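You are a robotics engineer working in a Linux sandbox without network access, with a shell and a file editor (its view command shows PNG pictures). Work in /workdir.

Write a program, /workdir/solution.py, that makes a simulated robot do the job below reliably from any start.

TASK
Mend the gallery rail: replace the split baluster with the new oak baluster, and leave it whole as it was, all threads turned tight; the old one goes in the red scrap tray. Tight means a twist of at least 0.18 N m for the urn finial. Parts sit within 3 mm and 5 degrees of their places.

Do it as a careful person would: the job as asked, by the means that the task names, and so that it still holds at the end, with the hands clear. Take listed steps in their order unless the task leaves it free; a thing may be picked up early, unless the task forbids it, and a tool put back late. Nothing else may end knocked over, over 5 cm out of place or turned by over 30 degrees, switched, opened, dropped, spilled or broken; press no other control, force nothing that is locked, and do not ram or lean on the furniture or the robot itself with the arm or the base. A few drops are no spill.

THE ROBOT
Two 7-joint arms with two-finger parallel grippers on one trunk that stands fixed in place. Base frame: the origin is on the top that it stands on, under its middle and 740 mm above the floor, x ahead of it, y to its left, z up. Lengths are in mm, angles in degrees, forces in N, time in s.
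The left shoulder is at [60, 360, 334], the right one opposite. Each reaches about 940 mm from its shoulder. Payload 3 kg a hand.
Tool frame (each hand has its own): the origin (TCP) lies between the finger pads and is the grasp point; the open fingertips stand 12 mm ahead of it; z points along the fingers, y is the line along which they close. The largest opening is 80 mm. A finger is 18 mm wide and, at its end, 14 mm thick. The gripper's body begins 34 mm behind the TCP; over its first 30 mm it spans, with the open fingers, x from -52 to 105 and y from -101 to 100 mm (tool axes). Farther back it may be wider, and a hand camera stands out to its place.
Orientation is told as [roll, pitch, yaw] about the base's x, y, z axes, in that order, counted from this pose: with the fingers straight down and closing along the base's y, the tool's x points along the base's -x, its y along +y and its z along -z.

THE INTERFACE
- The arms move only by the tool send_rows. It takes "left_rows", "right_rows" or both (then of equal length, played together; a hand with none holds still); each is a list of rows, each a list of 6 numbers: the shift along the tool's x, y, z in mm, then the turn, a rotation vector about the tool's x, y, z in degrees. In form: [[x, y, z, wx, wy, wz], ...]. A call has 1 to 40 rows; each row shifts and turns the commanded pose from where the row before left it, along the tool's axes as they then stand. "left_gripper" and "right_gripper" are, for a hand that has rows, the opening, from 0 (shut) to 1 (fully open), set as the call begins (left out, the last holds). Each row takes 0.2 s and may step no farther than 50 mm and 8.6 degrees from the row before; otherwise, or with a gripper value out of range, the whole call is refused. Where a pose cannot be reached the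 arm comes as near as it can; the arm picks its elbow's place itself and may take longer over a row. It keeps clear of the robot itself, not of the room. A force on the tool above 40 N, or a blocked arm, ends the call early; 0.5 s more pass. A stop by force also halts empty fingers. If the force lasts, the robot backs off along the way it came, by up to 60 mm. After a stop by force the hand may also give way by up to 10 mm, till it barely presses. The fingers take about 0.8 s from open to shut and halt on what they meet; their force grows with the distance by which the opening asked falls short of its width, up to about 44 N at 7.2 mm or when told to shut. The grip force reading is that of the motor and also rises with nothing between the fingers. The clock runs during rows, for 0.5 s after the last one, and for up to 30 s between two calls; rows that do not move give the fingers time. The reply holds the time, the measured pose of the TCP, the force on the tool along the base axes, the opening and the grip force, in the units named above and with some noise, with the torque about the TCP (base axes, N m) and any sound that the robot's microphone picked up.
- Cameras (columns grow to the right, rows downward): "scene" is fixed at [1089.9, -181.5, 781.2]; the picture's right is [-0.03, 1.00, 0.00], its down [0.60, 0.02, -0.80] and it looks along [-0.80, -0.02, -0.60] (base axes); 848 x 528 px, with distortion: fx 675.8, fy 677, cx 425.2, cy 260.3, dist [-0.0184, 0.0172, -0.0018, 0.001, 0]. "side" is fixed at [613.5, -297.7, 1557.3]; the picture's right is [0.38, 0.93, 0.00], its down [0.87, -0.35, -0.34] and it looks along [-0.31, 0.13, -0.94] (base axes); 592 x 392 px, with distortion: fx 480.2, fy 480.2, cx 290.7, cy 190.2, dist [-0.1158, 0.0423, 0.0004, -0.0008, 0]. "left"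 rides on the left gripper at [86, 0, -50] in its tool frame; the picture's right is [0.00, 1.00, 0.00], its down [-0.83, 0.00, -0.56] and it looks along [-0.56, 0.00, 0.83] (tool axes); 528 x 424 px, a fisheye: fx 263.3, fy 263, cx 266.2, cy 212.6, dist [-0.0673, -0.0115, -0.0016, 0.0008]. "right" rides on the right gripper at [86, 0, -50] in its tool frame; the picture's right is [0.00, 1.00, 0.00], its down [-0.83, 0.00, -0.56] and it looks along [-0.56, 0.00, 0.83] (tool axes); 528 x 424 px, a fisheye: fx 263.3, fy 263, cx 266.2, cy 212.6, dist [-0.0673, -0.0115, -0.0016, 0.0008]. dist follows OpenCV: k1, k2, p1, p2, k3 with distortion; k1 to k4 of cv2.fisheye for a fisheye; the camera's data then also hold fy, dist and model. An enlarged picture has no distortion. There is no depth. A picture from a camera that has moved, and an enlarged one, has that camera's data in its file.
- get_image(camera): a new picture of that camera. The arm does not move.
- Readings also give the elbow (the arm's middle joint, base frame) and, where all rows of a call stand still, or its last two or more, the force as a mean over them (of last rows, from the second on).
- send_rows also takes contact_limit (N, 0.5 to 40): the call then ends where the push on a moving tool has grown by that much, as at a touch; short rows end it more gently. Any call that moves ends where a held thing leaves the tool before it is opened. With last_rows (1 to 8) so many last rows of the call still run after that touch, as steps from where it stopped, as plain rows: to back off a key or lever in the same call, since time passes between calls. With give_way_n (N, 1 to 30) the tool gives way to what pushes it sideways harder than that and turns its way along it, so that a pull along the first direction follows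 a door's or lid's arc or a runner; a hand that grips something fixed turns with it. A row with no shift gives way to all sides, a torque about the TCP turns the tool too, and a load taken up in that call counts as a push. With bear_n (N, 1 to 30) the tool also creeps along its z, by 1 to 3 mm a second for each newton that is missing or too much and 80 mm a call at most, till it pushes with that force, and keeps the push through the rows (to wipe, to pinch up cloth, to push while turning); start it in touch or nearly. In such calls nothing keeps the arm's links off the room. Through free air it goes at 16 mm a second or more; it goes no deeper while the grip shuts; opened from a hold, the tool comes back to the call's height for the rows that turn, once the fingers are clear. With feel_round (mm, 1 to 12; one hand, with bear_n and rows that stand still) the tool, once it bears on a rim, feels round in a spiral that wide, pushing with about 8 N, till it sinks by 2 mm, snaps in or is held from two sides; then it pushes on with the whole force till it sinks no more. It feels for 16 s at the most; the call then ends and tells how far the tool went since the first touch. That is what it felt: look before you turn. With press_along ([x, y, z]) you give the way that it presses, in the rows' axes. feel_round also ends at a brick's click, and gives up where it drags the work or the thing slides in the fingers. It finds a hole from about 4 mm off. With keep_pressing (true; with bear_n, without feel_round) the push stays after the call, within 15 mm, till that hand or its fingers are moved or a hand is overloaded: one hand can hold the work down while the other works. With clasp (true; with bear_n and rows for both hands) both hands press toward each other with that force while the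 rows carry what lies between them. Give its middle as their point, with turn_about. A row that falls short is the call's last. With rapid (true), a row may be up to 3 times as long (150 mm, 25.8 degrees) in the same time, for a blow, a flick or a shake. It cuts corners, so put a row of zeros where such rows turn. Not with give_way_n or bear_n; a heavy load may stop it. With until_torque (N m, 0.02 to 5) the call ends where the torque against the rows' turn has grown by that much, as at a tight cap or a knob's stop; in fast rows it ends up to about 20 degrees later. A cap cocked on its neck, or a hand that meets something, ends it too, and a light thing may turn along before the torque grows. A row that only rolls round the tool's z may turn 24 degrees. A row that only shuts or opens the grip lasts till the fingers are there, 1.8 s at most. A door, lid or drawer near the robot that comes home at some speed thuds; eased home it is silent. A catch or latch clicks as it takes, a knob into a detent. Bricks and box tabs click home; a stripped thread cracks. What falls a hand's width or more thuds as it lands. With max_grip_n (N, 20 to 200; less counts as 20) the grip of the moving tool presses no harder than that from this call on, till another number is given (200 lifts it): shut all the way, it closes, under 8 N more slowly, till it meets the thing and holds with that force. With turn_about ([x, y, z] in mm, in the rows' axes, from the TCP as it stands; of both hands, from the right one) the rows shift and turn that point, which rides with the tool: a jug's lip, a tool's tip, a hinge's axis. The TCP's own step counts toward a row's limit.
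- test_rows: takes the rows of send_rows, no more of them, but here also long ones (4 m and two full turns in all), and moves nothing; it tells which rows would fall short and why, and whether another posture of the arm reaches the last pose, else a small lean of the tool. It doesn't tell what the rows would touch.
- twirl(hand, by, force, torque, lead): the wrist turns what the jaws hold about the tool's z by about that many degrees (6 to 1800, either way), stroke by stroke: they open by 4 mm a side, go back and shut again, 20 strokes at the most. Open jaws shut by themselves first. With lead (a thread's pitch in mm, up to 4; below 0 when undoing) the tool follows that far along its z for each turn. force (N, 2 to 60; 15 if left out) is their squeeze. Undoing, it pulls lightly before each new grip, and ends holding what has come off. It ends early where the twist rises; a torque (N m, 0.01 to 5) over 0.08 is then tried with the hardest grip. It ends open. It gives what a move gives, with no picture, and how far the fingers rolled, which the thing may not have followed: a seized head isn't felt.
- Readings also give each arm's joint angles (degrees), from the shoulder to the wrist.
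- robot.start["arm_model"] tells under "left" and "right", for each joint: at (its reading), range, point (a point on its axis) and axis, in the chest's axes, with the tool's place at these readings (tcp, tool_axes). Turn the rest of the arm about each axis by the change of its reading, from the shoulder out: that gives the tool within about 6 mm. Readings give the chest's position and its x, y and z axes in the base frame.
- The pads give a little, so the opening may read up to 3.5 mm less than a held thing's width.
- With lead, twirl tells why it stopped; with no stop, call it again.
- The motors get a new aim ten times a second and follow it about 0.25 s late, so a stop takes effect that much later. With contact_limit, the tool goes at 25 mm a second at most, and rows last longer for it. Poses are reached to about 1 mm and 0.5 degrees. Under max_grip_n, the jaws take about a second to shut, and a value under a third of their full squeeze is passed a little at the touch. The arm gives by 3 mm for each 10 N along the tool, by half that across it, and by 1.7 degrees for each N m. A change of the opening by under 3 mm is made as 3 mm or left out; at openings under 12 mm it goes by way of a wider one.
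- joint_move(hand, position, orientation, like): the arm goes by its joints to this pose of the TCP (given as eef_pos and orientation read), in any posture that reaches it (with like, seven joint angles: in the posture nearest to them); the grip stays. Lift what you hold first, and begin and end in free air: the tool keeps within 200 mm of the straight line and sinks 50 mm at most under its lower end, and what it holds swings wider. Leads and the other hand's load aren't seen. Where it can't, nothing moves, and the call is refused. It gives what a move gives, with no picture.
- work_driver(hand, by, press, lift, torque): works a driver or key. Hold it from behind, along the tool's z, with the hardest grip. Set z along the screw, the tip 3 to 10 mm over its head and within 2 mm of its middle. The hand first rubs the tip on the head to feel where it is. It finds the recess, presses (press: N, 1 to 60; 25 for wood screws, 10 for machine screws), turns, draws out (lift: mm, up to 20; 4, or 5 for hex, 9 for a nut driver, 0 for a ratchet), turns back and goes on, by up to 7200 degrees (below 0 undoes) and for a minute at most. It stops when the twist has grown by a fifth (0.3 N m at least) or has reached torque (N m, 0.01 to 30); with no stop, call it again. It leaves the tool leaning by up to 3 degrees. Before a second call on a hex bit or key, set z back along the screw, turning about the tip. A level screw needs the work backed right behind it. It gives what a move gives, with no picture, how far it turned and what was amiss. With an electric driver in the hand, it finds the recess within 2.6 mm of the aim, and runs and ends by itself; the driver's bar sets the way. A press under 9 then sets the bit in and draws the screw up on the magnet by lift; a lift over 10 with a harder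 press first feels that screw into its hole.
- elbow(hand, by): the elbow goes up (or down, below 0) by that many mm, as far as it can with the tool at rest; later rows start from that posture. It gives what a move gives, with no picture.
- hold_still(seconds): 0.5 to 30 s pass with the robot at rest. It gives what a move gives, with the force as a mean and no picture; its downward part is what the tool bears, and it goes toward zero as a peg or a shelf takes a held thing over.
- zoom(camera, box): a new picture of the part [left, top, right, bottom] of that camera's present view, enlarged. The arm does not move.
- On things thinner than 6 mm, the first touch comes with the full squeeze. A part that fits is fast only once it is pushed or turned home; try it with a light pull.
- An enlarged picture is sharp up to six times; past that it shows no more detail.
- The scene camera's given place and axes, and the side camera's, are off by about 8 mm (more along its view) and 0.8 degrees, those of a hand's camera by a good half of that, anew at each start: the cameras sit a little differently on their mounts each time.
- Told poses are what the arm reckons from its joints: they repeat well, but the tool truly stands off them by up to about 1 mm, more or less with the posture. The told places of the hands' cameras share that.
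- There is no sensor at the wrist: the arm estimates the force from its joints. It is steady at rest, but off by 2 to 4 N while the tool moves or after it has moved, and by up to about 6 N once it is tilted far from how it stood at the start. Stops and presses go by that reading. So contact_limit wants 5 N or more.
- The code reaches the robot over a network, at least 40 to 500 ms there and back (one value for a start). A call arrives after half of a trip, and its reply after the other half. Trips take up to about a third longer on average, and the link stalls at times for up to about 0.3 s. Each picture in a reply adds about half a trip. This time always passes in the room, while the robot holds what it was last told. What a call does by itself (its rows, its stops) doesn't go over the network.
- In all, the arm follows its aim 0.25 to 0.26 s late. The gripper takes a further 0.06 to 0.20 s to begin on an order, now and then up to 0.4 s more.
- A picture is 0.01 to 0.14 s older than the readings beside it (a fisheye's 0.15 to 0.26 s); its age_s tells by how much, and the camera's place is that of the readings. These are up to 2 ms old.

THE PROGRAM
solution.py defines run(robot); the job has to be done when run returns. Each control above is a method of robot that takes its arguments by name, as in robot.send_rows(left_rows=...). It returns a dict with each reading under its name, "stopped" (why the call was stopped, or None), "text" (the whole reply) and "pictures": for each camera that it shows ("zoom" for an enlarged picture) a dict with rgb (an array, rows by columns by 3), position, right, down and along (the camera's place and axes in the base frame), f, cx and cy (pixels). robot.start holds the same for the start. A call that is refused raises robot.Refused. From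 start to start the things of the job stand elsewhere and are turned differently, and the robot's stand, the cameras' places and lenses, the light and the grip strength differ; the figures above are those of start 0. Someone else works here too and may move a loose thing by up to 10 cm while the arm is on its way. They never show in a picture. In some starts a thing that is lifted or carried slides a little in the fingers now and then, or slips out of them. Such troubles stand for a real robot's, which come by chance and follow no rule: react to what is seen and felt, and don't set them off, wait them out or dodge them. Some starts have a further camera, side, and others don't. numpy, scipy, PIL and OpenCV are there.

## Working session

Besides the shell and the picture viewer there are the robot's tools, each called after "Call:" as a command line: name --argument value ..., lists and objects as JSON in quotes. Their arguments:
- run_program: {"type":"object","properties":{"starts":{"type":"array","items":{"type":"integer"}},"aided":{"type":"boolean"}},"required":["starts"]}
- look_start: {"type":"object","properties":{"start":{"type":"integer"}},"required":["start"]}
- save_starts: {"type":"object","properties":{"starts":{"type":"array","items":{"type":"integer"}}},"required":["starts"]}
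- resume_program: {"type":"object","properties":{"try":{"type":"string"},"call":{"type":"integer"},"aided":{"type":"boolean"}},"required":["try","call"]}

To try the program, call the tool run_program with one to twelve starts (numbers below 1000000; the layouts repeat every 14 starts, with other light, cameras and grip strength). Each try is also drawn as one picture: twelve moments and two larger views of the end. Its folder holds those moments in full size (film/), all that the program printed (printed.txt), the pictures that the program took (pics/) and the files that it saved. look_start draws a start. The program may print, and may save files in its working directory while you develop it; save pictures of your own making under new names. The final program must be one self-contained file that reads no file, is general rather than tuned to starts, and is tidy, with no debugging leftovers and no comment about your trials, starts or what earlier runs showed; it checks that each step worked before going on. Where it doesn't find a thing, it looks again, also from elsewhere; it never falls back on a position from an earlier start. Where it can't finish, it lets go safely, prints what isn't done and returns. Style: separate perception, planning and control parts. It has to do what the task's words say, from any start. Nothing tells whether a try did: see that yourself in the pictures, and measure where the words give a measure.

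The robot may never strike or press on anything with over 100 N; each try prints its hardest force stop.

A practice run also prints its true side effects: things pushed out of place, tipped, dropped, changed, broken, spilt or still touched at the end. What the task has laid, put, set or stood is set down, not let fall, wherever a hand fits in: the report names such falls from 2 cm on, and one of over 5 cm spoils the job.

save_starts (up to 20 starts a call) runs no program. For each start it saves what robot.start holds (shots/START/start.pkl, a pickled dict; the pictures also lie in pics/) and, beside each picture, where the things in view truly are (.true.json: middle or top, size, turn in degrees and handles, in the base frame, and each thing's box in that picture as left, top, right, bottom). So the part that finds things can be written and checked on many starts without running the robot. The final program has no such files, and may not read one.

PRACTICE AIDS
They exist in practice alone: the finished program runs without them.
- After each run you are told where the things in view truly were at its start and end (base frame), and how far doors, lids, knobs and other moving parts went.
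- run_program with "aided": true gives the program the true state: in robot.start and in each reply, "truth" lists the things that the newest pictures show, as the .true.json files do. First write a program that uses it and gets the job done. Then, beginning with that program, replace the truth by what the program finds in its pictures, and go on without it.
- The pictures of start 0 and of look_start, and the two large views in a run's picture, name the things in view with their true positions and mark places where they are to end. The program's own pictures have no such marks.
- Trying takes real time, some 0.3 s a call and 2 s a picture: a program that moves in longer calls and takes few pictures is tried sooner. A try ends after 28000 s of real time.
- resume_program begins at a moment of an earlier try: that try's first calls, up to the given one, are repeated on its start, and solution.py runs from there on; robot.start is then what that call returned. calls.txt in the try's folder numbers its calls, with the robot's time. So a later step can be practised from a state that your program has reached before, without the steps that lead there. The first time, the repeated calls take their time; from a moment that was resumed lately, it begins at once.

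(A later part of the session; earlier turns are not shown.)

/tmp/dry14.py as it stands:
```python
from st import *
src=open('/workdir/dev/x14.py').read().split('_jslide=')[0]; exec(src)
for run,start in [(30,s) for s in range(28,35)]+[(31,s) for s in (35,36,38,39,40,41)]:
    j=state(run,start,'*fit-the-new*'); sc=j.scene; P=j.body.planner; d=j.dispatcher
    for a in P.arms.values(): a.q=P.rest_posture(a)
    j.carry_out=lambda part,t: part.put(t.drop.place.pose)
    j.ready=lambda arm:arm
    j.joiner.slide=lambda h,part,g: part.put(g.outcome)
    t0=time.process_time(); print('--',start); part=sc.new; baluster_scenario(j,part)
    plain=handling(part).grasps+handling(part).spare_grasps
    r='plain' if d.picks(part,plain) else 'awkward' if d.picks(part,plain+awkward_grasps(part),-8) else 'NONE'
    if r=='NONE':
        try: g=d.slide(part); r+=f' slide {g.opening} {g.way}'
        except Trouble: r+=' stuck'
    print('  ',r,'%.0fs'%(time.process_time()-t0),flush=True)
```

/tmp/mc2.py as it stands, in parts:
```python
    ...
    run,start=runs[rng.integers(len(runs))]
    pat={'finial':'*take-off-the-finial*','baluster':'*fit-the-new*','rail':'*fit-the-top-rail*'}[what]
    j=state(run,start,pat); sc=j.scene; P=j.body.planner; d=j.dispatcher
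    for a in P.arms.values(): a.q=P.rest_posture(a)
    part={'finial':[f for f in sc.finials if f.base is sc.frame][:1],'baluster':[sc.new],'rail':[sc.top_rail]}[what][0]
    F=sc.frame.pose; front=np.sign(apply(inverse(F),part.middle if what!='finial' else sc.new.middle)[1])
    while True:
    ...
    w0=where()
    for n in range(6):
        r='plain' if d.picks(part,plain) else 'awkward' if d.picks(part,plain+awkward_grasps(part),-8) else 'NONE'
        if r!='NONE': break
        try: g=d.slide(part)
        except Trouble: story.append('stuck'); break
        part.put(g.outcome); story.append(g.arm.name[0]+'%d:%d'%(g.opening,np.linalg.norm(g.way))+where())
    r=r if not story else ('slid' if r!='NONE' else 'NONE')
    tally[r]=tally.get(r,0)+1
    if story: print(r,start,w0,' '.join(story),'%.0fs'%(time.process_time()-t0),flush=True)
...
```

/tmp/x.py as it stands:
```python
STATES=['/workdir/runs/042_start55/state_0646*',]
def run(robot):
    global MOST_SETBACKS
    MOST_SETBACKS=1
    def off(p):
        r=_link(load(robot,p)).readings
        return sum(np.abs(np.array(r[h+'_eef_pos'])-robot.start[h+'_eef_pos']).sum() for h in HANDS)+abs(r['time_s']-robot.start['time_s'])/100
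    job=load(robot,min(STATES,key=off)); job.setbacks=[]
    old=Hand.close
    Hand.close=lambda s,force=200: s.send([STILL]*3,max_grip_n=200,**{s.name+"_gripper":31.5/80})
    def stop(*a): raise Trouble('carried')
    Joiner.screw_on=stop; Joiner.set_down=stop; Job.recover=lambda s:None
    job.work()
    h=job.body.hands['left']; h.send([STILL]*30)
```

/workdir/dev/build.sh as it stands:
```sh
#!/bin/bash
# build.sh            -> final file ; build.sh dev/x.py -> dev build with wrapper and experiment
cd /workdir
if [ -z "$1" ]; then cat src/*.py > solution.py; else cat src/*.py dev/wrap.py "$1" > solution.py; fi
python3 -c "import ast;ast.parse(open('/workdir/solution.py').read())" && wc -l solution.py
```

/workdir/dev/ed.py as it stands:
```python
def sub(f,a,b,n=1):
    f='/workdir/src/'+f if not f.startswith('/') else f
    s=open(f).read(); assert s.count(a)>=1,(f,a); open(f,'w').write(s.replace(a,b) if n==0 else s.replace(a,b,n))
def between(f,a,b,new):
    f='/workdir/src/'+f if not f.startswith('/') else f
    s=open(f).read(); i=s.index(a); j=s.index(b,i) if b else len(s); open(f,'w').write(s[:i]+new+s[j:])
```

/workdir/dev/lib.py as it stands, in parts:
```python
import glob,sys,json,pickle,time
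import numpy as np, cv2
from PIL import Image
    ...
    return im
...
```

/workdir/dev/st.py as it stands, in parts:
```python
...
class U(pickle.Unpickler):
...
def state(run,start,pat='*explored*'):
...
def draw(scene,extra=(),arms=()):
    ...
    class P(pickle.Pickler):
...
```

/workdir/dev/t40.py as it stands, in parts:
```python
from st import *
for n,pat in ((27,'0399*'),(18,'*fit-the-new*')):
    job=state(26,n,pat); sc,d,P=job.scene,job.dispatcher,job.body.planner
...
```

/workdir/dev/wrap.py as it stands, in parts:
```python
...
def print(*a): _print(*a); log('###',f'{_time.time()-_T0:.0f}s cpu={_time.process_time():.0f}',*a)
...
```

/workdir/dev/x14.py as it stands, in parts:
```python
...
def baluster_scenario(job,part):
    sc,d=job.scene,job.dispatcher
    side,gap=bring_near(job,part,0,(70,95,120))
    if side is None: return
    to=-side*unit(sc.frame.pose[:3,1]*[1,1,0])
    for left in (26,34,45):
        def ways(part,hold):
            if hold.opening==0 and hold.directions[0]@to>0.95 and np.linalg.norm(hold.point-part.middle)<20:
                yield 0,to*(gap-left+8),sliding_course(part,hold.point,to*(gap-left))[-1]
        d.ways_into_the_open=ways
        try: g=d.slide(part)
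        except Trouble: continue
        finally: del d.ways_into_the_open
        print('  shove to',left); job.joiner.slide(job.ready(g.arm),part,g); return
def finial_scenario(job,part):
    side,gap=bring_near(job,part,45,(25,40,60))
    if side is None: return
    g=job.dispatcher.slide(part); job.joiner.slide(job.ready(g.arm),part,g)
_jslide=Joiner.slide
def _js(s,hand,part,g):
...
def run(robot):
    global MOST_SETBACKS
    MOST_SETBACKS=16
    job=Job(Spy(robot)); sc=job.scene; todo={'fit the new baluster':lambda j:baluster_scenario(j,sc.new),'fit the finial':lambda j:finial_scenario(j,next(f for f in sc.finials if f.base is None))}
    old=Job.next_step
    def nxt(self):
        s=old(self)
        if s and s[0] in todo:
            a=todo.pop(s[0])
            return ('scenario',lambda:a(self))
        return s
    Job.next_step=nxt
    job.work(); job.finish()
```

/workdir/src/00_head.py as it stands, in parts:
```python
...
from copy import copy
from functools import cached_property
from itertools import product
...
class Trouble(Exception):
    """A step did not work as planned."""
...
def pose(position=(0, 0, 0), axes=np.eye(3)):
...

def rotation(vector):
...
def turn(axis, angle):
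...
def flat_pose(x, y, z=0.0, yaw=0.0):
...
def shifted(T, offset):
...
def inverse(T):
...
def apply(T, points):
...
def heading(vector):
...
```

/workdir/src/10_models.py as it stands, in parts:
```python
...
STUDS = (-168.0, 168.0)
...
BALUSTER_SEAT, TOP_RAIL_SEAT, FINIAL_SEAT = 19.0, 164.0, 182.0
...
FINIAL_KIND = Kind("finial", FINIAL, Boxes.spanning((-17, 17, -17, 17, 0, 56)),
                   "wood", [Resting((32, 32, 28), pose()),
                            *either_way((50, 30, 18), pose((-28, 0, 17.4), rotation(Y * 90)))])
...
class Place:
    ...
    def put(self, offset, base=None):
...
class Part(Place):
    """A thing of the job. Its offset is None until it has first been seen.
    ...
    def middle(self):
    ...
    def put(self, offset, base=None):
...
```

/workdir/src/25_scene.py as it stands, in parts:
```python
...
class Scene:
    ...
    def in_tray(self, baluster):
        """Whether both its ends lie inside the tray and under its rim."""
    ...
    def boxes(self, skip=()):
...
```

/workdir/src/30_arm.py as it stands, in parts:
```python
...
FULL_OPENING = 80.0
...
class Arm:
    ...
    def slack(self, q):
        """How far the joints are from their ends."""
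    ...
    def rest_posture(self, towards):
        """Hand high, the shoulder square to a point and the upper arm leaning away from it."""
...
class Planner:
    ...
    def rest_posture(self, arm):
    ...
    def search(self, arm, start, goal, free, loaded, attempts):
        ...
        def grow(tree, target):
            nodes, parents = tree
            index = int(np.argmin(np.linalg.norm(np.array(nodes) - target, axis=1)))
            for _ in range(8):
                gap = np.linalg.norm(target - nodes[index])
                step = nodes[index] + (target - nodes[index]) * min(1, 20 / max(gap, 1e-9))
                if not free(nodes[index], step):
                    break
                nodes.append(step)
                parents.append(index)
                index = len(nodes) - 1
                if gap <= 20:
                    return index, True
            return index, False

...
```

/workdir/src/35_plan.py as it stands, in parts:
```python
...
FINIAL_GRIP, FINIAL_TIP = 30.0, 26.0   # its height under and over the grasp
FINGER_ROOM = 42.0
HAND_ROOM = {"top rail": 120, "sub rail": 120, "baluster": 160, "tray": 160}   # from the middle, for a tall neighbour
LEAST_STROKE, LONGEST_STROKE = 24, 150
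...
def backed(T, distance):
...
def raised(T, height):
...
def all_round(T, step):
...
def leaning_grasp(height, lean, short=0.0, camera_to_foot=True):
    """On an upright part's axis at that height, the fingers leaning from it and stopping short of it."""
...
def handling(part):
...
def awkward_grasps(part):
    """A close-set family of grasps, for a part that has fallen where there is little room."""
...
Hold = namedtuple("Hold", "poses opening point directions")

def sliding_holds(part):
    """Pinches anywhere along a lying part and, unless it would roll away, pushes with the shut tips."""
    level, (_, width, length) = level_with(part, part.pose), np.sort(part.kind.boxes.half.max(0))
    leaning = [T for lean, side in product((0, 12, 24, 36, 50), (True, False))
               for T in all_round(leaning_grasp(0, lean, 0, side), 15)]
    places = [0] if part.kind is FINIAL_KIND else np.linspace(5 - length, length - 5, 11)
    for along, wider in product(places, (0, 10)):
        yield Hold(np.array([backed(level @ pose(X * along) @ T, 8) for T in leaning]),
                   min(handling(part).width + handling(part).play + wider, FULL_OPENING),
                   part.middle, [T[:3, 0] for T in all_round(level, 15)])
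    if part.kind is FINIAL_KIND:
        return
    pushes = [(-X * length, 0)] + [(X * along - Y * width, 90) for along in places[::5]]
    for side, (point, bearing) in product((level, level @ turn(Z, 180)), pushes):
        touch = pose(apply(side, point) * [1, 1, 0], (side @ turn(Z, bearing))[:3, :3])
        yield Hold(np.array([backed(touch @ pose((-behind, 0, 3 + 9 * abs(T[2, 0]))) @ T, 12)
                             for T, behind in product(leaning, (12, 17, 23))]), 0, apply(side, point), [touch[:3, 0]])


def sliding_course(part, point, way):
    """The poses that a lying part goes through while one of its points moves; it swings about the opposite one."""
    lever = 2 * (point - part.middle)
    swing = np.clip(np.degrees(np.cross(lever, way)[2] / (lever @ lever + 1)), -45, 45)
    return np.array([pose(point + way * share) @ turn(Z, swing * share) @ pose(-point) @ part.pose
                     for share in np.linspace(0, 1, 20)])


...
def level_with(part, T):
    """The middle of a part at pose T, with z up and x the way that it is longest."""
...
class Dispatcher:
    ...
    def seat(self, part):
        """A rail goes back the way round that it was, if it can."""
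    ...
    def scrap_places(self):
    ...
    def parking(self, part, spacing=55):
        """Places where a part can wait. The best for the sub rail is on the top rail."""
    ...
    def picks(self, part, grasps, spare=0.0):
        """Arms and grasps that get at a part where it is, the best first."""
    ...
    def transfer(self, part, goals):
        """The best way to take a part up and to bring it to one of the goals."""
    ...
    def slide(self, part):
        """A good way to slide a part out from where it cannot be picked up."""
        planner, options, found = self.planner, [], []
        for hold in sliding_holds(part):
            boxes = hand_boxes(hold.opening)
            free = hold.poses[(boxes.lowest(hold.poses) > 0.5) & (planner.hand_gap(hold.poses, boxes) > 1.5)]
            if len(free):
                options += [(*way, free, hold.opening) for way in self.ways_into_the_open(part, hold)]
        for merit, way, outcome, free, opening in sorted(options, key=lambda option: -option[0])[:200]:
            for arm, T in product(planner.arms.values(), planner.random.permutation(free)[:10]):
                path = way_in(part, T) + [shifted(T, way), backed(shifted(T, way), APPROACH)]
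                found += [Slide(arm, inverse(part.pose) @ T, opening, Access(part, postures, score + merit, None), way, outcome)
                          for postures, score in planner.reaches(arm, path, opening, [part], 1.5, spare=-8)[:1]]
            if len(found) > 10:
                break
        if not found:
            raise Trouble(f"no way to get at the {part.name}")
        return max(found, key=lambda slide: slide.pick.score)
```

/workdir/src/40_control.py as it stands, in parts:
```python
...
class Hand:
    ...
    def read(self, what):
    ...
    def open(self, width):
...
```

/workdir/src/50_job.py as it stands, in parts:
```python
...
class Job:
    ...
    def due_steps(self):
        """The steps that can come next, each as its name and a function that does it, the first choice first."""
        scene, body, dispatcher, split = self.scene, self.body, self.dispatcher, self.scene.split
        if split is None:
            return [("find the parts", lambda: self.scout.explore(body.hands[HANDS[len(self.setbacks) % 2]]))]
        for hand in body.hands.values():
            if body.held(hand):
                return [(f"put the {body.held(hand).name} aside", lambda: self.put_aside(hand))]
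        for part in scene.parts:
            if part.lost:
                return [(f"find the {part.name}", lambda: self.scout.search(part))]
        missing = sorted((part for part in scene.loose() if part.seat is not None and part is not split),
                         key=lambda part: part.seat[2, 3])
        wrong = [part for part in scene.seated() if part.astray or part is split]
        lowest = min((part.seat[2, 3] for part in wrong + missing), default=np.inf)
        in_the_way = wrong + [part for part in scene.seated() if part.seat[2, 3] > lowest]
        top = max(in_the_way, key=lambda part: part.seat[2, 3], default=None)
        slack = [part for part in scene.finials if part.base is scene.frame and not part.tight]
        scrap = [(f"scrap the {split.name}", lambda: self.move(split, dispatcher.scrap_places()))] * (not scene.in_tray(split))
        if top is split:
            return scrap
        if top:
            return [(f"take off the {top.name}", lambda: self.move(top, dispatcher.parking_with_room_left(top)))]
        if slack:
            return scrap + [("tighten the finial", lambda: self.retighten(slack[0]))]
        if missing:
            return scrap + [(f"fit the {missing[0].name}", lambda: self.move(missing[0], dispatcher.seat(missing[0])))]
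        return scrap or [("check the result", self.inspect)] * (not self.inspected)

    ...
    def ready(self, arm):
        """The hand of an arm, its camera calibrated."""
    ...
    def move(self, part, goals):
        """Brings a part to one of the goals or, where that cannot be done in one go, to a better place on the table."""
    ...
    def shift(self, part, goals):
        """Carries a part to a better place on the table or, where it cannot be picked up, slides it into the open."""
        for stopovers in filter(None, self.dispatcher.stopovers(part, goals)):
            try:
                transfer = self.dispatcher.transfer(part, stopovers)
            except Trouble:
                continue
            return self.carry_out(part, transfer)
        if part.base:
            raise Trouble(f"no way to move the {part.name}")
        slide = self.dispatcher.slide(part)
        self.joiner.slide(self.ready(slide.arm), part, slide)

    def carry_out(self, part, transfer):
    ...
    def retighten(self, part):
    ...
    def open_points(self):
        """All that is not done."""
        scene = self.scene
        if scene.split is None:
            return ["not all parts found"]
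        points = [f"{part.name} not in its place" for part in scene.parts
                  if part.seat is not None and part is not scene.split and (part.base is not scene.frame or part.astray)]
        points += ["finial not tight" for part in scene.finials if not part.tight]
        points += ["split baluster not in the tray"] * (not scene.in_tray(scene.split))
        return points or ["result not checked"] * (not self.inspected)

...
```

View /tmp/s.png

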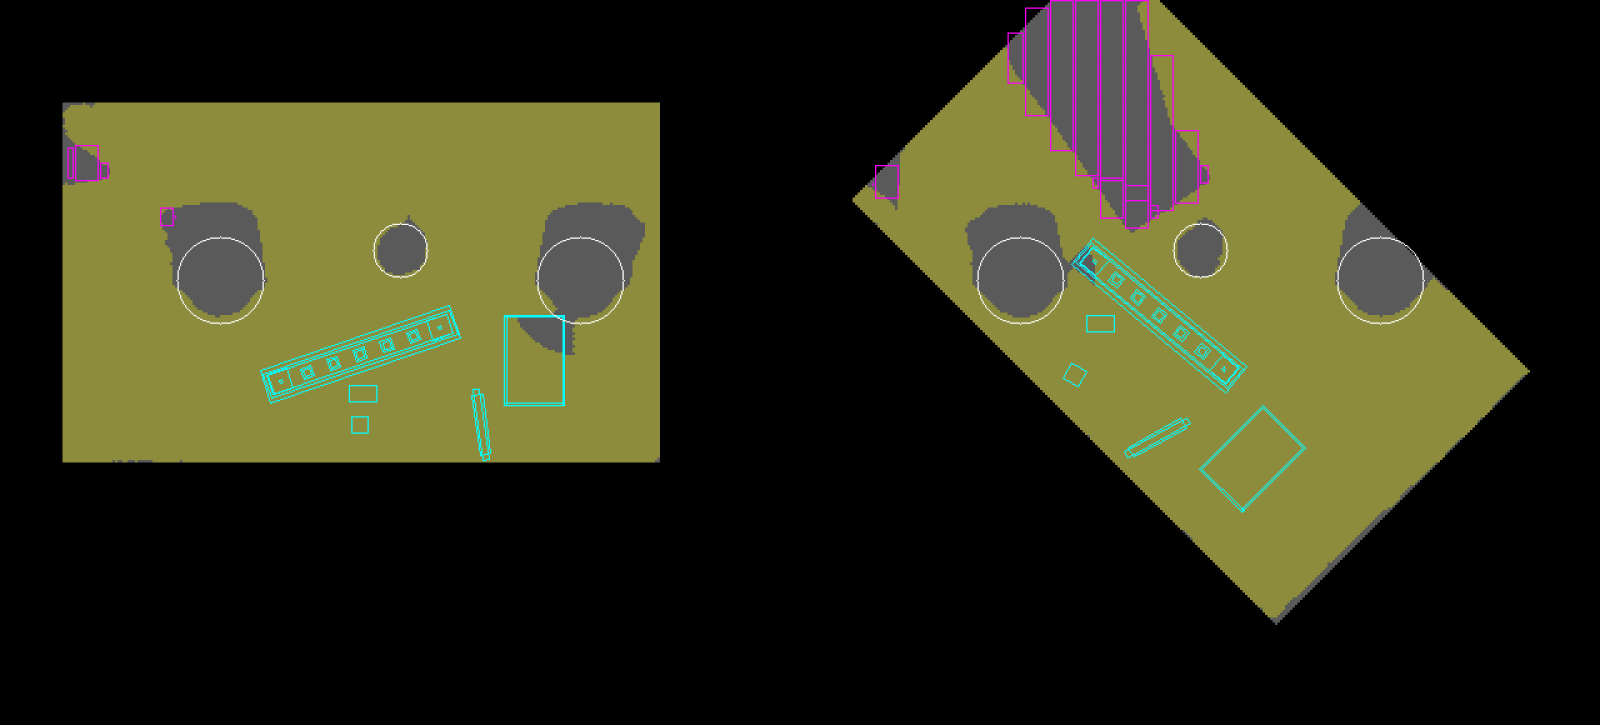

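```bash
cd /workdir; tail -12 runs/037_start44/log.txt | cut -c1-330; echo; grep -n -A14 "shove" runs/038_start50/log.txt | cut -c1-100 | head -5; awk '/shove/{f=1} f' runs/038_start50/log.txt | grep "send_rows" | sed -n 1,12p | cut -c1-260; ls runs | grep -c start; ls runs | sed -n '/^036/,/^040/p' | tr '\n' ' '
```

```text
#602 436s joint_move l  t=1034.7 p=[423.2,165.0,149.0] o=[-0.1,-20.0,-149.8] F=[-0.9,-1.0,1.0] M=[0.36,-0.23,-0.07] w=0.0/30.5 q=[-66,39,84,144,-31,50,-104] dq=0
#603 436s send_rows l rows=1:[0.0, 0.0, 0.0, 0.0, 0.0, 0.0] t=1035.5 p=[423.0,164.7,149.1] o=[0.0,-20.0,-149.8] F=[-0.7,-0.4,1.1] M=[0.34,-0.33,-0.01] w=0.0/30.3
#604 437s get_image l 
   fit7 sight d=[ 1.88 -0.51  0.   -0.01  0.02 -0.02] at=[362.5  -26.02   0.02] yaw=108.76 m=0.89 n=235 sd=[0.25 0.16 0.05 0.05 0.05 0.09]
#605 437s zoom l box=[194, 134, 344, 284]
#606 438s zoom l box=[331, 148, 481, 298]
   fit8 sight d=[-0.59  0.64  0.06  0.05  0.05  0.07] at=[362.07 -26.8    0.09] yaw=108.83 m=0.83 n=721 sd=[0.09 0.08 0.05 0.05 0.04 0.06]
#607 439s send_rows l rows=6:[-70.1, -1.4, 105.0, -0.0, -0.1, 0.1] t=1038.3 p=[334.3,115.1,74.5] o=[0.0,-20.0,-150.2] F=[0.9,0.1,0.9] M=[0.13,-0.08,-0.02] w=0.0/30.8
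#608 439s send_rows l rows=8:[-2.7, 0.0, 37.5, 0.0, 0.0, 0.0] contact_limit=9 t=1040.5 p=[321.3,107.5,40.5] o=[0.0,-20.1,-150.2] F=[0.4,-1.9,4.2] M=[0.45,-0.06,-0.03] w=0.0/30.2
#609 440s send_rows l rows=6:[4.1, -0.0, 11.3, 0.0, 0.0, 0.0] contact_limit=6 t=1042.3 p=[321.4,107.7,32.8] o=[-0.1,-20.0,-150.2] F=[1.2,-0.8,1.2] M=[0.24,0.05,0.01] w=0.0/0.0
     >> stops so far: 1, the hardest at 40 N | stopped in row 6 (left hand): the force on the tool passed its limit at 40 N (the readings are from after the stop); the commanded pose is now the measured one
   TROUBLE the left hand was stopped: stopped in row 6 (left hand): the force on the tool passed its limit at 40 N (the readings are from after the stop); the commanded pose is now the measured one

41:### 423s cpu=77   shove 75.4191166256746 of 100.4191166256746 from [ 288.92 -203.35   11.  ]
42-#479 429s joint_move l  t=984.1 p=[384.6,-205.1,377.7] o=[2.8,6.8,165.6] F=[0.4,-0.5,0.0] M=[0.03
43-#480 430s joint_move l  t=985.9 p=[418.5,-143.5,542.1] o=[11.4,8.7,-164.8] F=[-0.1,-0.2,0.3] M=[0
44-#481 431s joint_move l  t=988.2 p=[409.6,-49.8,692.7] o=[21.3,3.3,-137.0] F=[0.5,-0.7,0.3] M=[-0.
45-#482 431s joint_move l  t=989.8 p=[357.1,68.2,817.4] o=[27.4,-8.8,-112.0] F=[0.1,-1.1,-0.2] M=[0.
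#489 434s send_rows r rows=1:[0.0, 0.0, 0.0, 0.0, 0.0, 0.0] t=1001.3 p=[315.3,-277.9,94.5] o=[0.1,50.0,-29.8] F=[-2.5,-1.4,1.4] M=[0.03,-0.23,-0.18] w=0.0/19.6
#492 436s send_rows r rows=2:[-0.7, -0.1, 44.2, -0.2, 0.0, 0.2] t=1003.8 p=[287.0,-261.4,65.9] o=[0.0,50.1,-30.1] F=[-1.5,-1.5,0.0] M=[0.24,-0.23,-0.19] w=0.0/19.5
#493 437s send_rows r rows=9:[6.1, -0.0, 39.9, 0.0, 0.0, 0.0] contact_limit=9 t=1006.6 p=[256.9,-244.1,45.0] o=[0.0,50.1,-30.4] F=[-2.7,-1.4,1.0] M=[0.14,-0.26,-0.24] w=0.0/19.3
#494 438s send_rows r rows=6:[-9.2, 0.0, 7.7, 0.0, 0.0, 0.0] contact_limit=6 t=1008.9 p=[257.1,-243.5,36.7] o=[0.0,50.2,-30.3] F=[-2.5,-1.6,2.4] M=[0.09,-0.25,-0.17] w=0.0/19.7
#495 440s send_rows r rows=18:[47.0, 17.3, 56.4, 0.0, 0.0, 0.0] bear_n=10 press_along=[-0.7682835235935234, 0.0, 0.6401096994849556] t=1013.4 p=[202.4,-192.3,29.0] o=[0.0,50.1,-30.3] F=[-2.1,-0.6,1.0] M=[0.19,-0.36,-0.04] w=0.0/19.8
#496 441s send_rows r rows=10:[0.0, 0.0, -45.0, 0.0, 0.0, 0.0] contact_limit=15 t=1016.3 p=[232.4,-210.0,57.5] o=[0.0,50.1,-30.4] F=[-2.4,-1.1,0.8] M=[0.13,-0.23,-0.12] w=0.0/20.0
#506 448s send_rows l rows=1:[0.0, 0.0, 0.0, 0.0, 0.0, 0.0] t=1036.3 p=[280.4,-287.1,439.3] o=[-0.1,0.0,108.9] F=[-0.1,-0.3,0.0] M=[-0.07,-0.06,0.01] w=31.5/0.0
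#509 450s send_rows l rows=1:[0.0, 0.0, 0.0, 0.0, 0.0, 0.0] t=1039.5 p=[426.9,-158.3,439.8] o=[0.0,0.0,125.3] F=[0.7,-0.6,1.2] M=[-0.09,0.05,0.04] w=31.5/0.1
#513 452s send_rows l rows=1:[0.0, 0.0, 0.0, 0.0, 0.0, 0.0] t=1045.4 p=[147.7,-182.8,439.3] o=[0.2,-0.2,99.0] F=[2.1,-0.1,-1.0] M=[-0.15,0.12,0.04] w=31.5/0.1
#517 454s send_rows l rows=1:[0.0, 0.0, 0.0, 0.0, 0.0, 0.0] t=1051.1 p=[372.2,-266.3,439.3] o=[0.1,0.0,-165.2] F=[-1.0,0.4,0.9] M=[-0.22,-0.25,0.01] w=31.5/0.1
#521 460s send_rows l rows=1:[0.0, 0.0, 0.0, 0.0, 0.0, 0.0] t=1058.6 p=[298.1,-212.1,214.5] o=[0.1,0.2,136.4] F=[-0.3,-0.8,1.3] M=[-0.06,-0.1,0.01] w=31.5/0.0
#523 501s send_rows r rows=1:[0.0, 0.0, 0.0, 0.0, 0.0, 0.0] gripper=0.3875 t=1090.7 p=[159.5,-115.9,900.1] o=[-27.3,-24.5,118.8] F=[-2.8,-1.6,0.1] M=[0.2,-0.22,-0.2] w=30.9/0.0
120
036_start42 036_start44 036_start45 036_start49 036_start50 036_start53 037_start44 038_start50 039_start49 040_start43 
```

```bash
cd /workdir; rm -rf /tmp/src_bak8; cp -r src /tmp/src_bak8; cat dev/ed.py; grep -n '"finial"' src/*.py | cut -c1-170; grep -n "class Part" -A45 src/10_models.py
```

```text
def sub(f,a,b,n=1):
    f='/workdir/src/'+f if not f.startswith('/') else f
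    s=open(f).read(); assert s.count(a)>=1,(f,a); open(f,'w').write(s.replace(a,b) if n==0 else s.replace(a,b,n))
def between(f,a,b,new):
    f='/workdir/src/'+f if not f.startswith('/') else f
    s=open(f).read(); i=s.index(a); j=s.index(b,i) if b else len(s); open(f,'w').write(s[:i]+new+s[j:])
src/10_models.py:164:FINIAL_KIND = Kind("finial", FINIAL, Boxes.spanning((-17, 17, -17, 17, 0, 56)),
src/25_scene.py:31:        self.finials = [Part("finial", FINIAL_KIND, flat_pose(x, 0, FINIAL_SEAT)) for x in STUDS]
src/35_plan.py:50:    "finial": Handling(all_round(tool_down(Z * FINIAL_GRIP, 0), 30),
187:class Part(Place):
188-    """A thing of the job. Its offset is None until it has first been seen.
189-
190-    lost:   it is no longer where it was last known to be
191-    astray: it is on the frame, but not properly in its seat
192-    tight:  its thread has been turned tight
193-    """
194-
195-    def __init__(self, name, kind, seat=None):
196-        super().__init__()
197-        self.name, self.kind, self.seat = name, kind, seat
198-        self.lost, self.astray, self.tight = seat is None, False, False
199-
200-    @property
201-    def middle(self):
202-        return apply(self.pose, self.kind.boxes.centre.mean(0))
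203-
204-    def put(self, offset, base=None):
205-        self.offset, self.base, self.lost = offset, base, False
206-
207-    def lose(self):
208-        """Notes that it has to be looked for."""
209-        self.put(self.pose)
210-        self.lost = True
211-
212-    def note(self, T):
213-        """Notes where it has been seen, on whatever bears it."""
214-        self.put(T if self.base is None else inverse(self.base.pose) @ T, self.base)
```

```bash
cd /workdir/dev; cat > /tmp/e.py <<'E'
from ed import *
between('35_plan.py','def sliding_holds','def sliding_course','''def sliding_holds(part):
    """Pinches anywhere along a lying part and, unless it would roll away, pushes on its ends with the shut tips."""
    level, length, rolls = level_with(part, part.pose), part.kind.boxes.half.max(), part.kind is FINIAL_KIND
    leaning = [T for lean, side in product((0, 12, 24, 36, 50), (True, False))
               for T in all_round(leaning_grasp(0, lean, 0, side), 15)]
    for along, wider in product([0] if rolls else np.linspace(5 - length, length - 5, 11), (0, 10)):
        yield Hold(np.array([backed(level @ pose(X * along) @ T, 8) for T in leaning]),
                   min(handling(part).width + handling(part).play + wider, FULL_OPENING),
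                   part.middle, [T[:3, 0] for T in all_round(level, 15)])
    for end in [] if rolls else [T @ pose(-X * length) for T in (level, level @ turn(Z, 180))]:
        ground = raised(end, -end[2, 3])
        yield Hold(np.array([backed(ground @ pose((-behind, 0, 3 + 9 * abs(T[2, 0]))) @ T, 12)
                             for T, behind in product(leaning, (12, 17, 23))]),
                   0, end[:3, 3], [(end @ turn(Z, aside))[:3, 0] for aside in (-35, -18, 0, 18, 35)])


''')
sub('25_scene.py','''[Part("finial", FINIAL_KIND, flat_pose(x, 0, FINIAL_SEAT)) for x in STUDS]''','''[Part(f"{which} finial", FINIAL_KIND, flat_pose(x, 0, FINIAL_SEAT))
                        for which, x in zip(("first", "second"), STUDS)]''')
sub('50_job.py','''        scrap = [(f"scrap the {split.name}", lambda: self.move(split, dispatcher.scrap_places()))] * (not scene.in_tray(split))
''','''        scrap = [(f"scrap the {split.name}", lambda: self.move(split, dispatcher.scrap_places()))] * (not scene.in_tray(split))
''')
sub('50_job.py','''            return scrap + [("tighten the finial", lambda: self.retighten(slack[0]))]
        if missing:
            return scrap + [(f"fit the {missing[0].name}", lambda: self.move(missing[0], dispatcher.seat(missing[0])))]
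''','''            return scrap + [(f"tighten the {slack[0].name}", lambda: self.retighten(slack[0]))]
        if missing:
            return scrap + [(f"fit the {part.name}", partial(self.move, part, dispatcher.seat(part)))
                            for part in missing if part.seat[2, 3] == lowest]
''')
sub('50_job.py','''points += ["finial not tight" for part''','''points += [f"{part.name} not tight" for part''')
sub('00_head.py','import cached_property','import cached_property, partial')
E
PYTHONPATH=. python3 /tmp/e.py; grep -n "partial" ../src/*.py | head; 
sed -i 's/^    if story: print.*/    if story: print(r,start,w0," ".join(story),"%.0fs"%(time.process_time()-t0),flush=True)/' /tmp/mc2.py
(OMP_NUM_THREADS=1 PYTHONPATH=.:$PYTHONPATH timeout 570 python3 /tmp/mc2.py baluster 1 50 > /tmp/m1.txt 2>&1 &  OMP_NUM_THREADS=1 PYTHONPATH=.:$PYTHONPATH timeout 570 python3 /tmp/mc2.py baluster 2 50 > /tmp/m2.txt 2>&1; wait); cat /tmp/m1.txt /tmp/m2.txt
```

```text
../src/00_head.py:14:from functools import cached_property, partial
../src/50_job.py:49:            return scrap + [(f"fit the {part.name}", partial(self.move, part, dispatcher.seat(part)))
NONE 36 (69,-51,-4°) r0:30(44,-58,-11°) stuck 5s
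slid 38 (-50,-60,-9°) l0:60(-99,-70,-23°) l41:30(-71,-81,-23°) l41:150(76,-103,-23°) 14s
NONE 31 (40,-64,-2°) stuck 3s
slid 41 (90,-65,20°) r41:100(167,-129,20°) 6s
NONE 31 (13,-55,2°) l0:30(37,-62,9°) r0:29(8,-67,9°) stuck 8s
slid 32 (10,-51,-3°) r0:60(-37,-66,-16°) l31:60(-23,-124,-16°) 11s
slid 36 (73,-117,83°) r41:30(103,-113,83°) 7s
slid 34 (-12,-80,-2°) r31:29(-14,-110,-2°) l41:150(135,-116,-2°) 11s
slid 41 (-10,-116,8°) r0:30(-40,-121,8°) 17s
slid 29 (135,-56,-5°) r41:100(152,-155,-5°) 7s
NONE 30 (-31,-61,-10°) stuck 2s
NONE 29 (-45,-71,23°) stuck 15s
slid 36 (-93,-70,-5°) l0:100(-20,-107,17°) 4s
slid 28 (119,-105,-11°) r41:30(135,-130,-11°) 8s
slid 28 (32,-76,-3°) r31:60(13,-133,-3°) 4s
slid 35 (128,-59,9°) r0:220(-64,-127,-17°) 7s
slid 44 (114,-62,-11°) r0:60(64,-70,-25°) l41:29(75,-99,-25°) 7s
slid 40 (64,-101,21°) r31:60(5,-108,21°) 7s
baluster {'NONE': 5, 'slid': 13, 'plain': 28, 'awkward': 4}
slid 46 (119,-55,-2°) r0:220(-42,-125,-47°) 7s
slid 32 (-21,-64,-10°) l0:60(-70,-73,-24°) r41:59(-24,-111,-24°) 11s
slid 48 (75,-49,-1°) r0:100(-1,-76,-24°) r31:60(19,-132,-24°) 13s
NONE 36 (12,-53,-5°) stuck 2s
slid 46 (-18,-99,10°) r41:100(63,-156,10°) 11s
slid 40 (24,-82,20°) l41:29(0,-99,20°) 13s
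slid 28 (86,-89,-8°) r41:60(141,-113,-8°) 5s
NONE 41 (-44,-93,17°) l0:30(-64,-108,10°) stuck 9s
NONE 31 (35,-93,-49°) stuck 2s
slid 29 (99,-64,1°) r0:100(24,-96,-21°) 5s
slid 28 (73,-81,25°) l41:100(168,-114,25°) 6s
NONE 47 (-72,-84,21°) l0:30(-92,-100,14°) l0:30(-113,-115,7°) stuck 39s
slid 32 (116,-60,-3°) r0:60(162,-80,10°) r41:100(86,-145,10°) 13s
NONE 48 (-2,-65,8°) l0:60(-46,-90,-4°) l0:30(-23,-101,1°) stuck 14s
slid 34 (-91,-93,-17°) l41:59(-144,-120,-17°) 12s
NONE 31 (-17,-66,-10°) stuck 2s
slid 38 (-46,-92,35°) l41:150(90,-155,35°) 11s
slid 30 (86,-64,5°) r0:60(41,-85,-8°) 5s
slid 44 (74,-99,3°) l31:60(119,-139,3°) 8s
slid 35 (25,-69,-3°) r0:150(132,-122,30°) 6s
slid 48 (167,-66,8°) l31:60(159,-125,8°) 5s
slid 36 (152,-97,16°) l41:60(169,-155,16°) 8s
baluster {'slid': 16, 'awkward': 5, 'NONE': 6, 'plain': 23}
```

```bash
cd /workdir/dev; cat > /tmp/sb.py <<'E'
from st import *
sys.path.insert(0,'/tmp'); from sf import why_path
from collections import Counter
ims=[]
for run,start,x,y,yaw in ((31,36,44,-58,-11),(30,31,40,-64,-2),(30,30,-31,-61,-10),(30,29,-45,-71,23),(31,36,12,-53,-5),(31,41,-64,-108,10),(30,31,35,-93,-49),(35,47,-113,-115,7),(35,48,-23,-101,1)):
    j=state(run,start,'*fit-the-new*'); sc=j.scene; P=j.body.planner; d=j.dispatcher
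    for a in P.arms.values(): a.q=P.rest_posture(a)
    part=sc.new; F=sc.frame.pose; L=inverse(F)
    T=flat_pose(*apply(F,(x,y,0))[:2],0,yaw+heading(F[:3,0]))@part.kind.restings[-1].pose; part.put(T)
    plain=handling(part).grasps+handling(part).spare_grasps
    def solvable():
        if d.picks(part,plain+awkward_grasps(part),-8): return 'pick'
        try: d.slide(part); return 'slide'
        except Trouble: return '-'
    out=[solvable()]
    for others in ([sc.finials[0]],[sc.finials[1]],sc.finials,[sc.sub_rail,sc.top_rail],[sc.tray,sc.split]):
        keep=list(sc.parts); sc.parts=[p for p in keep if p not in others]; out.append(solvable()); sc.parts=keep
    print(start,x,y,yaw,dict(zip(('as is','f0','f1','both','rails','tray'),out)),flush=True)
    im=draw(sc); ims.append(im[200:480,150:500])
cv2.imwrite('/tmp/s.png',np.vstack([np.hstack(ims[i:i+3]) for i in (0,3,6)]))
E
OMP_NUM_THREADS=1 PYTHONPATH=.:$PYTHONPATH timeout 570 python3 /tmp/sb.py
```

```text
36 44 -58 -11 {'as is': '-', 'f0': '-', 'f1': 'slide', 'both': 'slide', 'rails': '-', 'tray': '-'}
31 40 -64 -2 {'as is': '-', 'f0': 'slide', 'f1': 'slide', 'both': 'slide', 'rails': '-', 'tray': '-'}
30 -31 -61 -10 {'as is': '-', 'f0': 'slide', 'f1': '-', 'both': 'slide', 'rails': '-', 'tray': '-'}
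29 -45 -71 23 {'as is': '-', 'f0': '-', 'f1': '-', 'both': '-', 'rails': '-', 'tray': '-'}
36 12 -53 -5 {'as is': '-', 'f0': '-', 'f1': 'slide', 'both': 'slide', 'rails': '-', 'tray': '-'}
41 -64 -108 10 {'as is': '-', 'f0': 'slide', 'f1': '-', 'both': 'slide', 'rails': '-', 'tray': '-'}
31 35 -93 -49 {'as is': '-', 'f0': 'pick', 'f1': 'pick', 'both': 'pick', 'rails': '-', 'tray': '-'}
47 -113 -115 7 {'as is': '-', 'f0': 'slide', 'f1': '-', 'both': 'slide', 'rails': '-', 'tray': '-'}
48 -23 -101 1 {'as is': 'slide', 'f0': 'slide', 'f1': 'slide', 'both': 'slide', 'rails': 'slide', 'tray': 'slide'}
```

View /tmp/s.png

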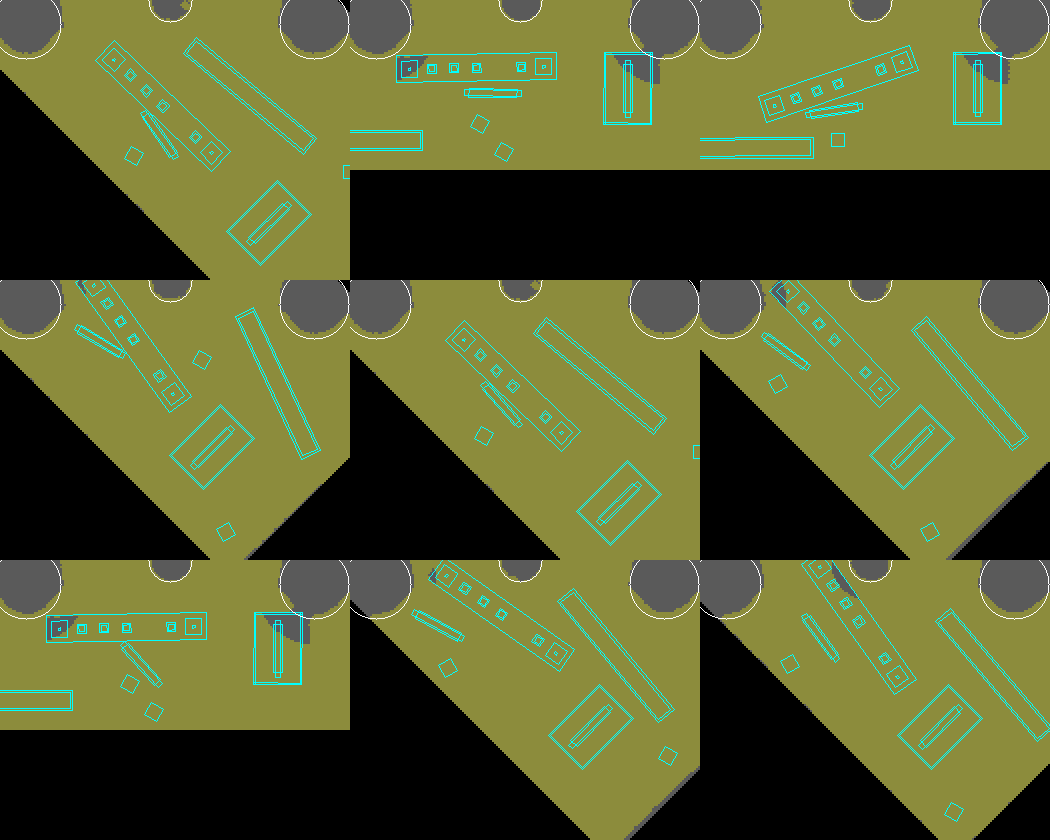

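```bash
cd /workdir/dev; cat > /tmp/e.py <<'E'
from ed import *
sub('35_plan.py','''        if not found:
            raise Trouble(f"no way to get at the {part.name}")
        return max(found, key=lambda slide: slide.pick.score)
''','''        return max(found, key=lambda slide: slide.pick.score, default=None)

    def clearing(self, part):
        """A parked finial that stands near a part, and a way to move it further off."""
        def distance(place):
            return np.linalg.norm(place.pose[:2, 3] - part.middle[:2])

        for finial in sorted(self.scene.finials, key=distance):
            if finial is not part and finial.base is None and distance(finial) < ELBOW_ROOM:
                goals = self.parking(finial) + self.parking(finial, 150)
                with suppress(Trouble):
                    return finial, self.transfer(finial, [goal for goal in goals if distance(goal.places[0]) > ELBOW_ROOM])
        raise Trouble(f"no way to get at the {part.name}")
''')
sub('35_plan.py','''"""A good way to slide a part out from where it cannot be picked up."""''','''"""A good way to slide a part out from where it cannot be picked up, or None."""''')
sub('35_plan.py','FINGER_ROOM = 42.0\n','FINGER_ROOM, ELBOW_ROOM = 42.0, 230.0\n')
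sub('35_plan.py','ELBOW_ROOM','WORKING_ROOM',0)
sub('50_job.py','''        """Carries a part to a better place on the table or, where it cannot be picked up, slides it into the open."""''','''        """Carries a part to a better place on the table; failing that, slides it into the open, or makes room round it."""''')
sub('50_job.py','''        self.joiner.slide(self.ready(slide.arm), part, slide)
''','''        if slide:
            self.joiner.slide(self.ready(slide.arm), part, slide)
        else:
            self.carry_out(*self.dispatcher.clearing(part))
''')
sub('/tmp/mc2.py','''        try: g=d.slide(part)
        except Trouble: story.append('stuck'); break
''','''        g=d.slide(part)
        if not g:
            try: f,t=d.clearing(part); f.put(t.drop.place.pose); story.append('clear'); continue
            except Trouble: story.append('stuck'); break
''')
sub('/tmp/mc2.py','range(6)','range(8)')
sub('/tmp/mc2.py','''    if story: print''','''    if r=='NONE' or 'clear' in story: print''')
E
PYTHONPATH=. python3 /tmp/e.py
(OMP_NUM_THREADS=1 PYTHONPATH=.:$PYTHONPATH timeout 575 python3 /tmp/mc2.py baluster 1 50 > /tmp/m1.txt 2>&1 &  OMP_NUM_THREADS=1 PYTHONPATH=.:$PYTHONPATH timeout 575 python3 /tmp/mc2.py baluster 2 50 > /tmp/m2.txt 2>&1; wait); cat /tmp/m1.txt /tmp/m2.txt
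```

```text
NONE 36 (69,-51,-4°) r0:30(44,-58,-11°) clear stuck 27s
slid 31 (40,-64,-2°) clear l0:30(63,-74,4°) r0:30(40,-84,-2°) r31:30(38,-114,-2°) r41:30(67,-123,-2°) 45s
slid 31 (13,-55,2°) l0:30(37,-62,9°) r0:29(8,-67,9°) clear l0:100(88,-84,32°) r41:99(20,-158,32°) 44s
NONE 30 (-31,-61,-10°) clear stuck 23s
NONE 29 (-45,-71,23°) stuck 14s
baluster {'NONE': 3, 'slid': 15, 'plain': 28, 'awkward': 4}
slid 36 (12,-53,-5°) clear r0:220(-153,-113,-50°) 23s
slid 41 (-44,-93,17°) l0:30(-64,-108,10°) clear r41:60(-39,-162,10°) 34s
slid 31 (35,-93,-49°) clear 19s
slid 47 (-72,-84,21°) l0:30(-92,-100,14°) l0:30(-113,-115,7°) clear r41:30(-117,-144,7°) 68s
slid 48 (-2,-65,8°) l0:60(-46,-90,-4°) l0:30(-23,-101,1°) clear l41:30(-14,-129,1°) 37s
slid 31 (-17,-66,-10°) clear r0:60(25,-91,3°) r41:30(20,-120,3°) 30s
baluster {'slid': 22, 'awkward': 5, 'plain': 23}
```

```bash
cd /workdir/dev; sed -e "s/'finial':'\*take-off-the-finial\*'/'finial':'*fit-the-finial*'/" -e "s/\[f for f in sc.finials if f.base is sc.frame\]\[:1\]/[f for f in sc.finials if f.base is None][:1]/" -e "s/sc.new.middle)\[1\])/sc.tray.middle)[1])/" /tmp/mc2.py > /tmp/mc3.py
(OMP_NUM_THREADS=1 PYTHONPATH=.:$PYTHONPATH timeout 575 python3 /tmp/mc3.py finial 1 50 > /tmp/m1.txt 2>&1 &  OMP_NUM_THREADS=1 PYTHONPATH=.:$PYTHONPATH timeout 575 python3 /tmp/mc3.py finial 2 50 > /tmp/m2.txt 2>&1; wait); cat /tmp/m1.txt /tmp/m2.txt
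```

```text
NONE 29 (-27,63,21°) stuck 37s
NONE 28 (53,75,-77°) stuck 121s
NONE 48 (-17,77,57°) stuck 44s
NONE 34 (-394,73,-82°) stuck 1s
NONE 29 (1,101,-40°) stuck 148s
Traceback (most recent call last):
  File "/tmp/mc3.py", line 8, in <module>
    j=state(run,start,pat); sc=j.scene; P=j.body.planner; d=j.dispatcher
  File "/workdir/dev/st.py", line 6, in state
    job=U(open(sorted(glob.glob(f'/workdir/runs/{run:03d}_start{start}/state_{pat}'))[-1],'rb')).load(); job.setbacks=[]
               ~~~~~~~~~~~~~~~~~~~~~~~~~~~~~~~~~~~~~~~~~~~~~~~~~~~~~~~~~~~~~~~~~~~~~~^^^^
IndexError: list index out of range
Traceback (most recent call last):
  File "/tmp/mc3.py", line 8, in <module>
    j=state(run,start,pat); sc=j.scene; P=j.body.planner; d=j.dispatcher
  File "/workdir/dev/st.py", line 6, in state
    job=U(open(sorted(glob.glob(f'/workdir/runs/{run:03d}_start{start}/state_{pat}'))[-1],'rb')).load(); job.setbacks=[]
               ~~~~~~~~~~~~~~~~~~~~~~~~~~~~~~~~~~~~~~~~~~~~~~~~~~~~~~~~~~~~~~~~~~~~~~^^^^
IndexError: list index out of range
```

```bash
cd /workdir/dev; python3 - <<'E'
s=open('/tmp/mc3.py').read()
import re
s=re.sub(r"front=np.sign\(.*\n","front=np.sign(F[:2,1]@F[:2,3])\n",s)
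s=s.replace("tally={}","runs=[(r,n) for r,n in runs if glob.glob(f'/workdir/runs/{r:03d}_start{n}/state_*fit-the-finial*')]\ntally={}")
open('/tmp/mc3.py','w').write(s)
E
(OMP_NUM_THREADS=1 PYTHONPATH=.:$PYTHONPATH timeout 575 python3 /tmp/mc3.py finial 1 50 > /tmp/m1.txt 2>&1 &  OMP_NUM_THREADS=1 PYTHONPATH=.:$PYTHONPATH timeout 575 python3 /tmp/mc3.py finial 2 50 > /tmp/m2.txt 2>&1; wait); cat /tmp/m1.txt /tmp/m2.txt
```

```text
NONE 33 (-135,-57,14°) stuck 30s
NONE 34 (-179,-100,41°) stuck 70s
NONE 34 (-149,-197,-89°) stuck 13s
NONE 28 (-248,-49,-19°) stuck 68s
NONE 28 (-106,-68,39°) stuck 18s
NONE 48 (-246,-74,-60°) stuck 58s
NONE 29 (-94,-65,8°) stuck 56s
finial {'slid': 9, 'plain': 33, 'awkward': 7, 'NONE': 1}
```

```bash
cd /workdir; python3 - <<'E'
s=open('dev/x14.py').read()
i=s.index("    for left in (26,34,45):"); j=s.index("def finial_scenario")
s=s[:i]+'''    def side_pushes(part):
        level=level_with(part,part.pose); leaning=[T for lean in (24,36,50) for s in (True,False) for T in all_round(leaning_grasp(0,lean,0,s),15)]
        touch=pose((part.middle-to*11)*[1,1,0],rotation(Z*heading(to)))
        yield Hold(np.array([backed(touch@pose((-b,0,3+9*abs(T[2,0])))@T,12) for T in leaning if abs(T[0,1])<.1 for b in (12,17)]),0,part.middle,[to])
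    keep=sliding_holds
    for left in (6,12,20,30):
        d.ways_into_the_open=lambda part,hold:[(0,to*(gap-left+4),shifted(part.pose,to*(gap-left)))]
        globals()['sliding_holds']=side_pushes
        g=d.slide(part)
        del d.ways_into_the_open; globals()['sliding_holds']=keep
        if g: print('  shove to',left); job.joiner.slide(job.ready(g.arm),part,g); return
'''+s[j:]
s=s.replace("g=job.dispatcher.slide(part); job.joiner.slide(job.ready(g.arm),part,g)","g=job.dispatcher.slide(part)\n    if g: job.joiner.slide(job.ready(g.arm),part,g)")
s=s.replace("'fit the finial'","'fit the first finial'")
open('dev/x14.py','w').write(s)
s=open('/tmp/dry14.py').read()
s=s.replace('''        try: g=d.slide(part); r+=f' slide {g.opening} {g.way}'
        except Trouble: r+=' stuck'
''','''        g=d.slide(part); r+=f' slide {g.opening} {g.way}' if g else ' stuck'
''').replace("[(30,s) for s in range(28,35)]+[(31,s) for s in (35,36,38,39,40,41)]","[(30,s) for s in (28,29,32,33,34)]+[(31,s) for s in (35,38,40,41)]")
open('/tmp/dry14.py','w').write(s)
E
cd dev; OMP_NUM_THREADS=1 PYTHONPATH=.:$PYTHONPATH timeout 570 python3 /tmp/dry14.py; cd ..; dev/build.sh dev/x14.py
```

```text
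-- 28
SCENARIO new baluster 0 -1 70
  shove to 20
   NONE slide 0 [-12.85 -27.11   0.  ] 36s
-- 29
SCENARIO new baluster 0 -1 70
  shove to 20
   NONE slide 0 [-32.55 -94.55   0.  ] 28s
-- 32
SCENARIO new baluster 0 -1 70
  shove to 6
   NONE slide 0 [  3.8  -59.88   0.  ] 14s
-- 33
SCENARIO new baluster 0 -1 70
  shove to 6
   NONE slide 0 [ -0.39 -60.     0.  ] 15s
-- 34
SCENARIO new baluster 0 -1 70
  shove to 12
   NONE slide 0 [-20.03 -56.56   0.  ] 15s
-- 35
SCENARIO new baluster 0 -1 70
  shove to 20
   NONE slide 0 [ -20.84 -148.54    0.  ] 19s
-- 38
SCENARIO new baluster 0 -1 70
  shove to 6
   NONE slide 0 [ -2.54 -29.89   0.  ] 19s
-- 40
SCENARIO new baluster -120 -1 70
   plain 20s
-- 41
SCENARIO new baluster 0 -1 70
  shove to 12
   NONE slide 0 [ -5.96 -29.4    0.  ] 19s
2641 solution.py
```

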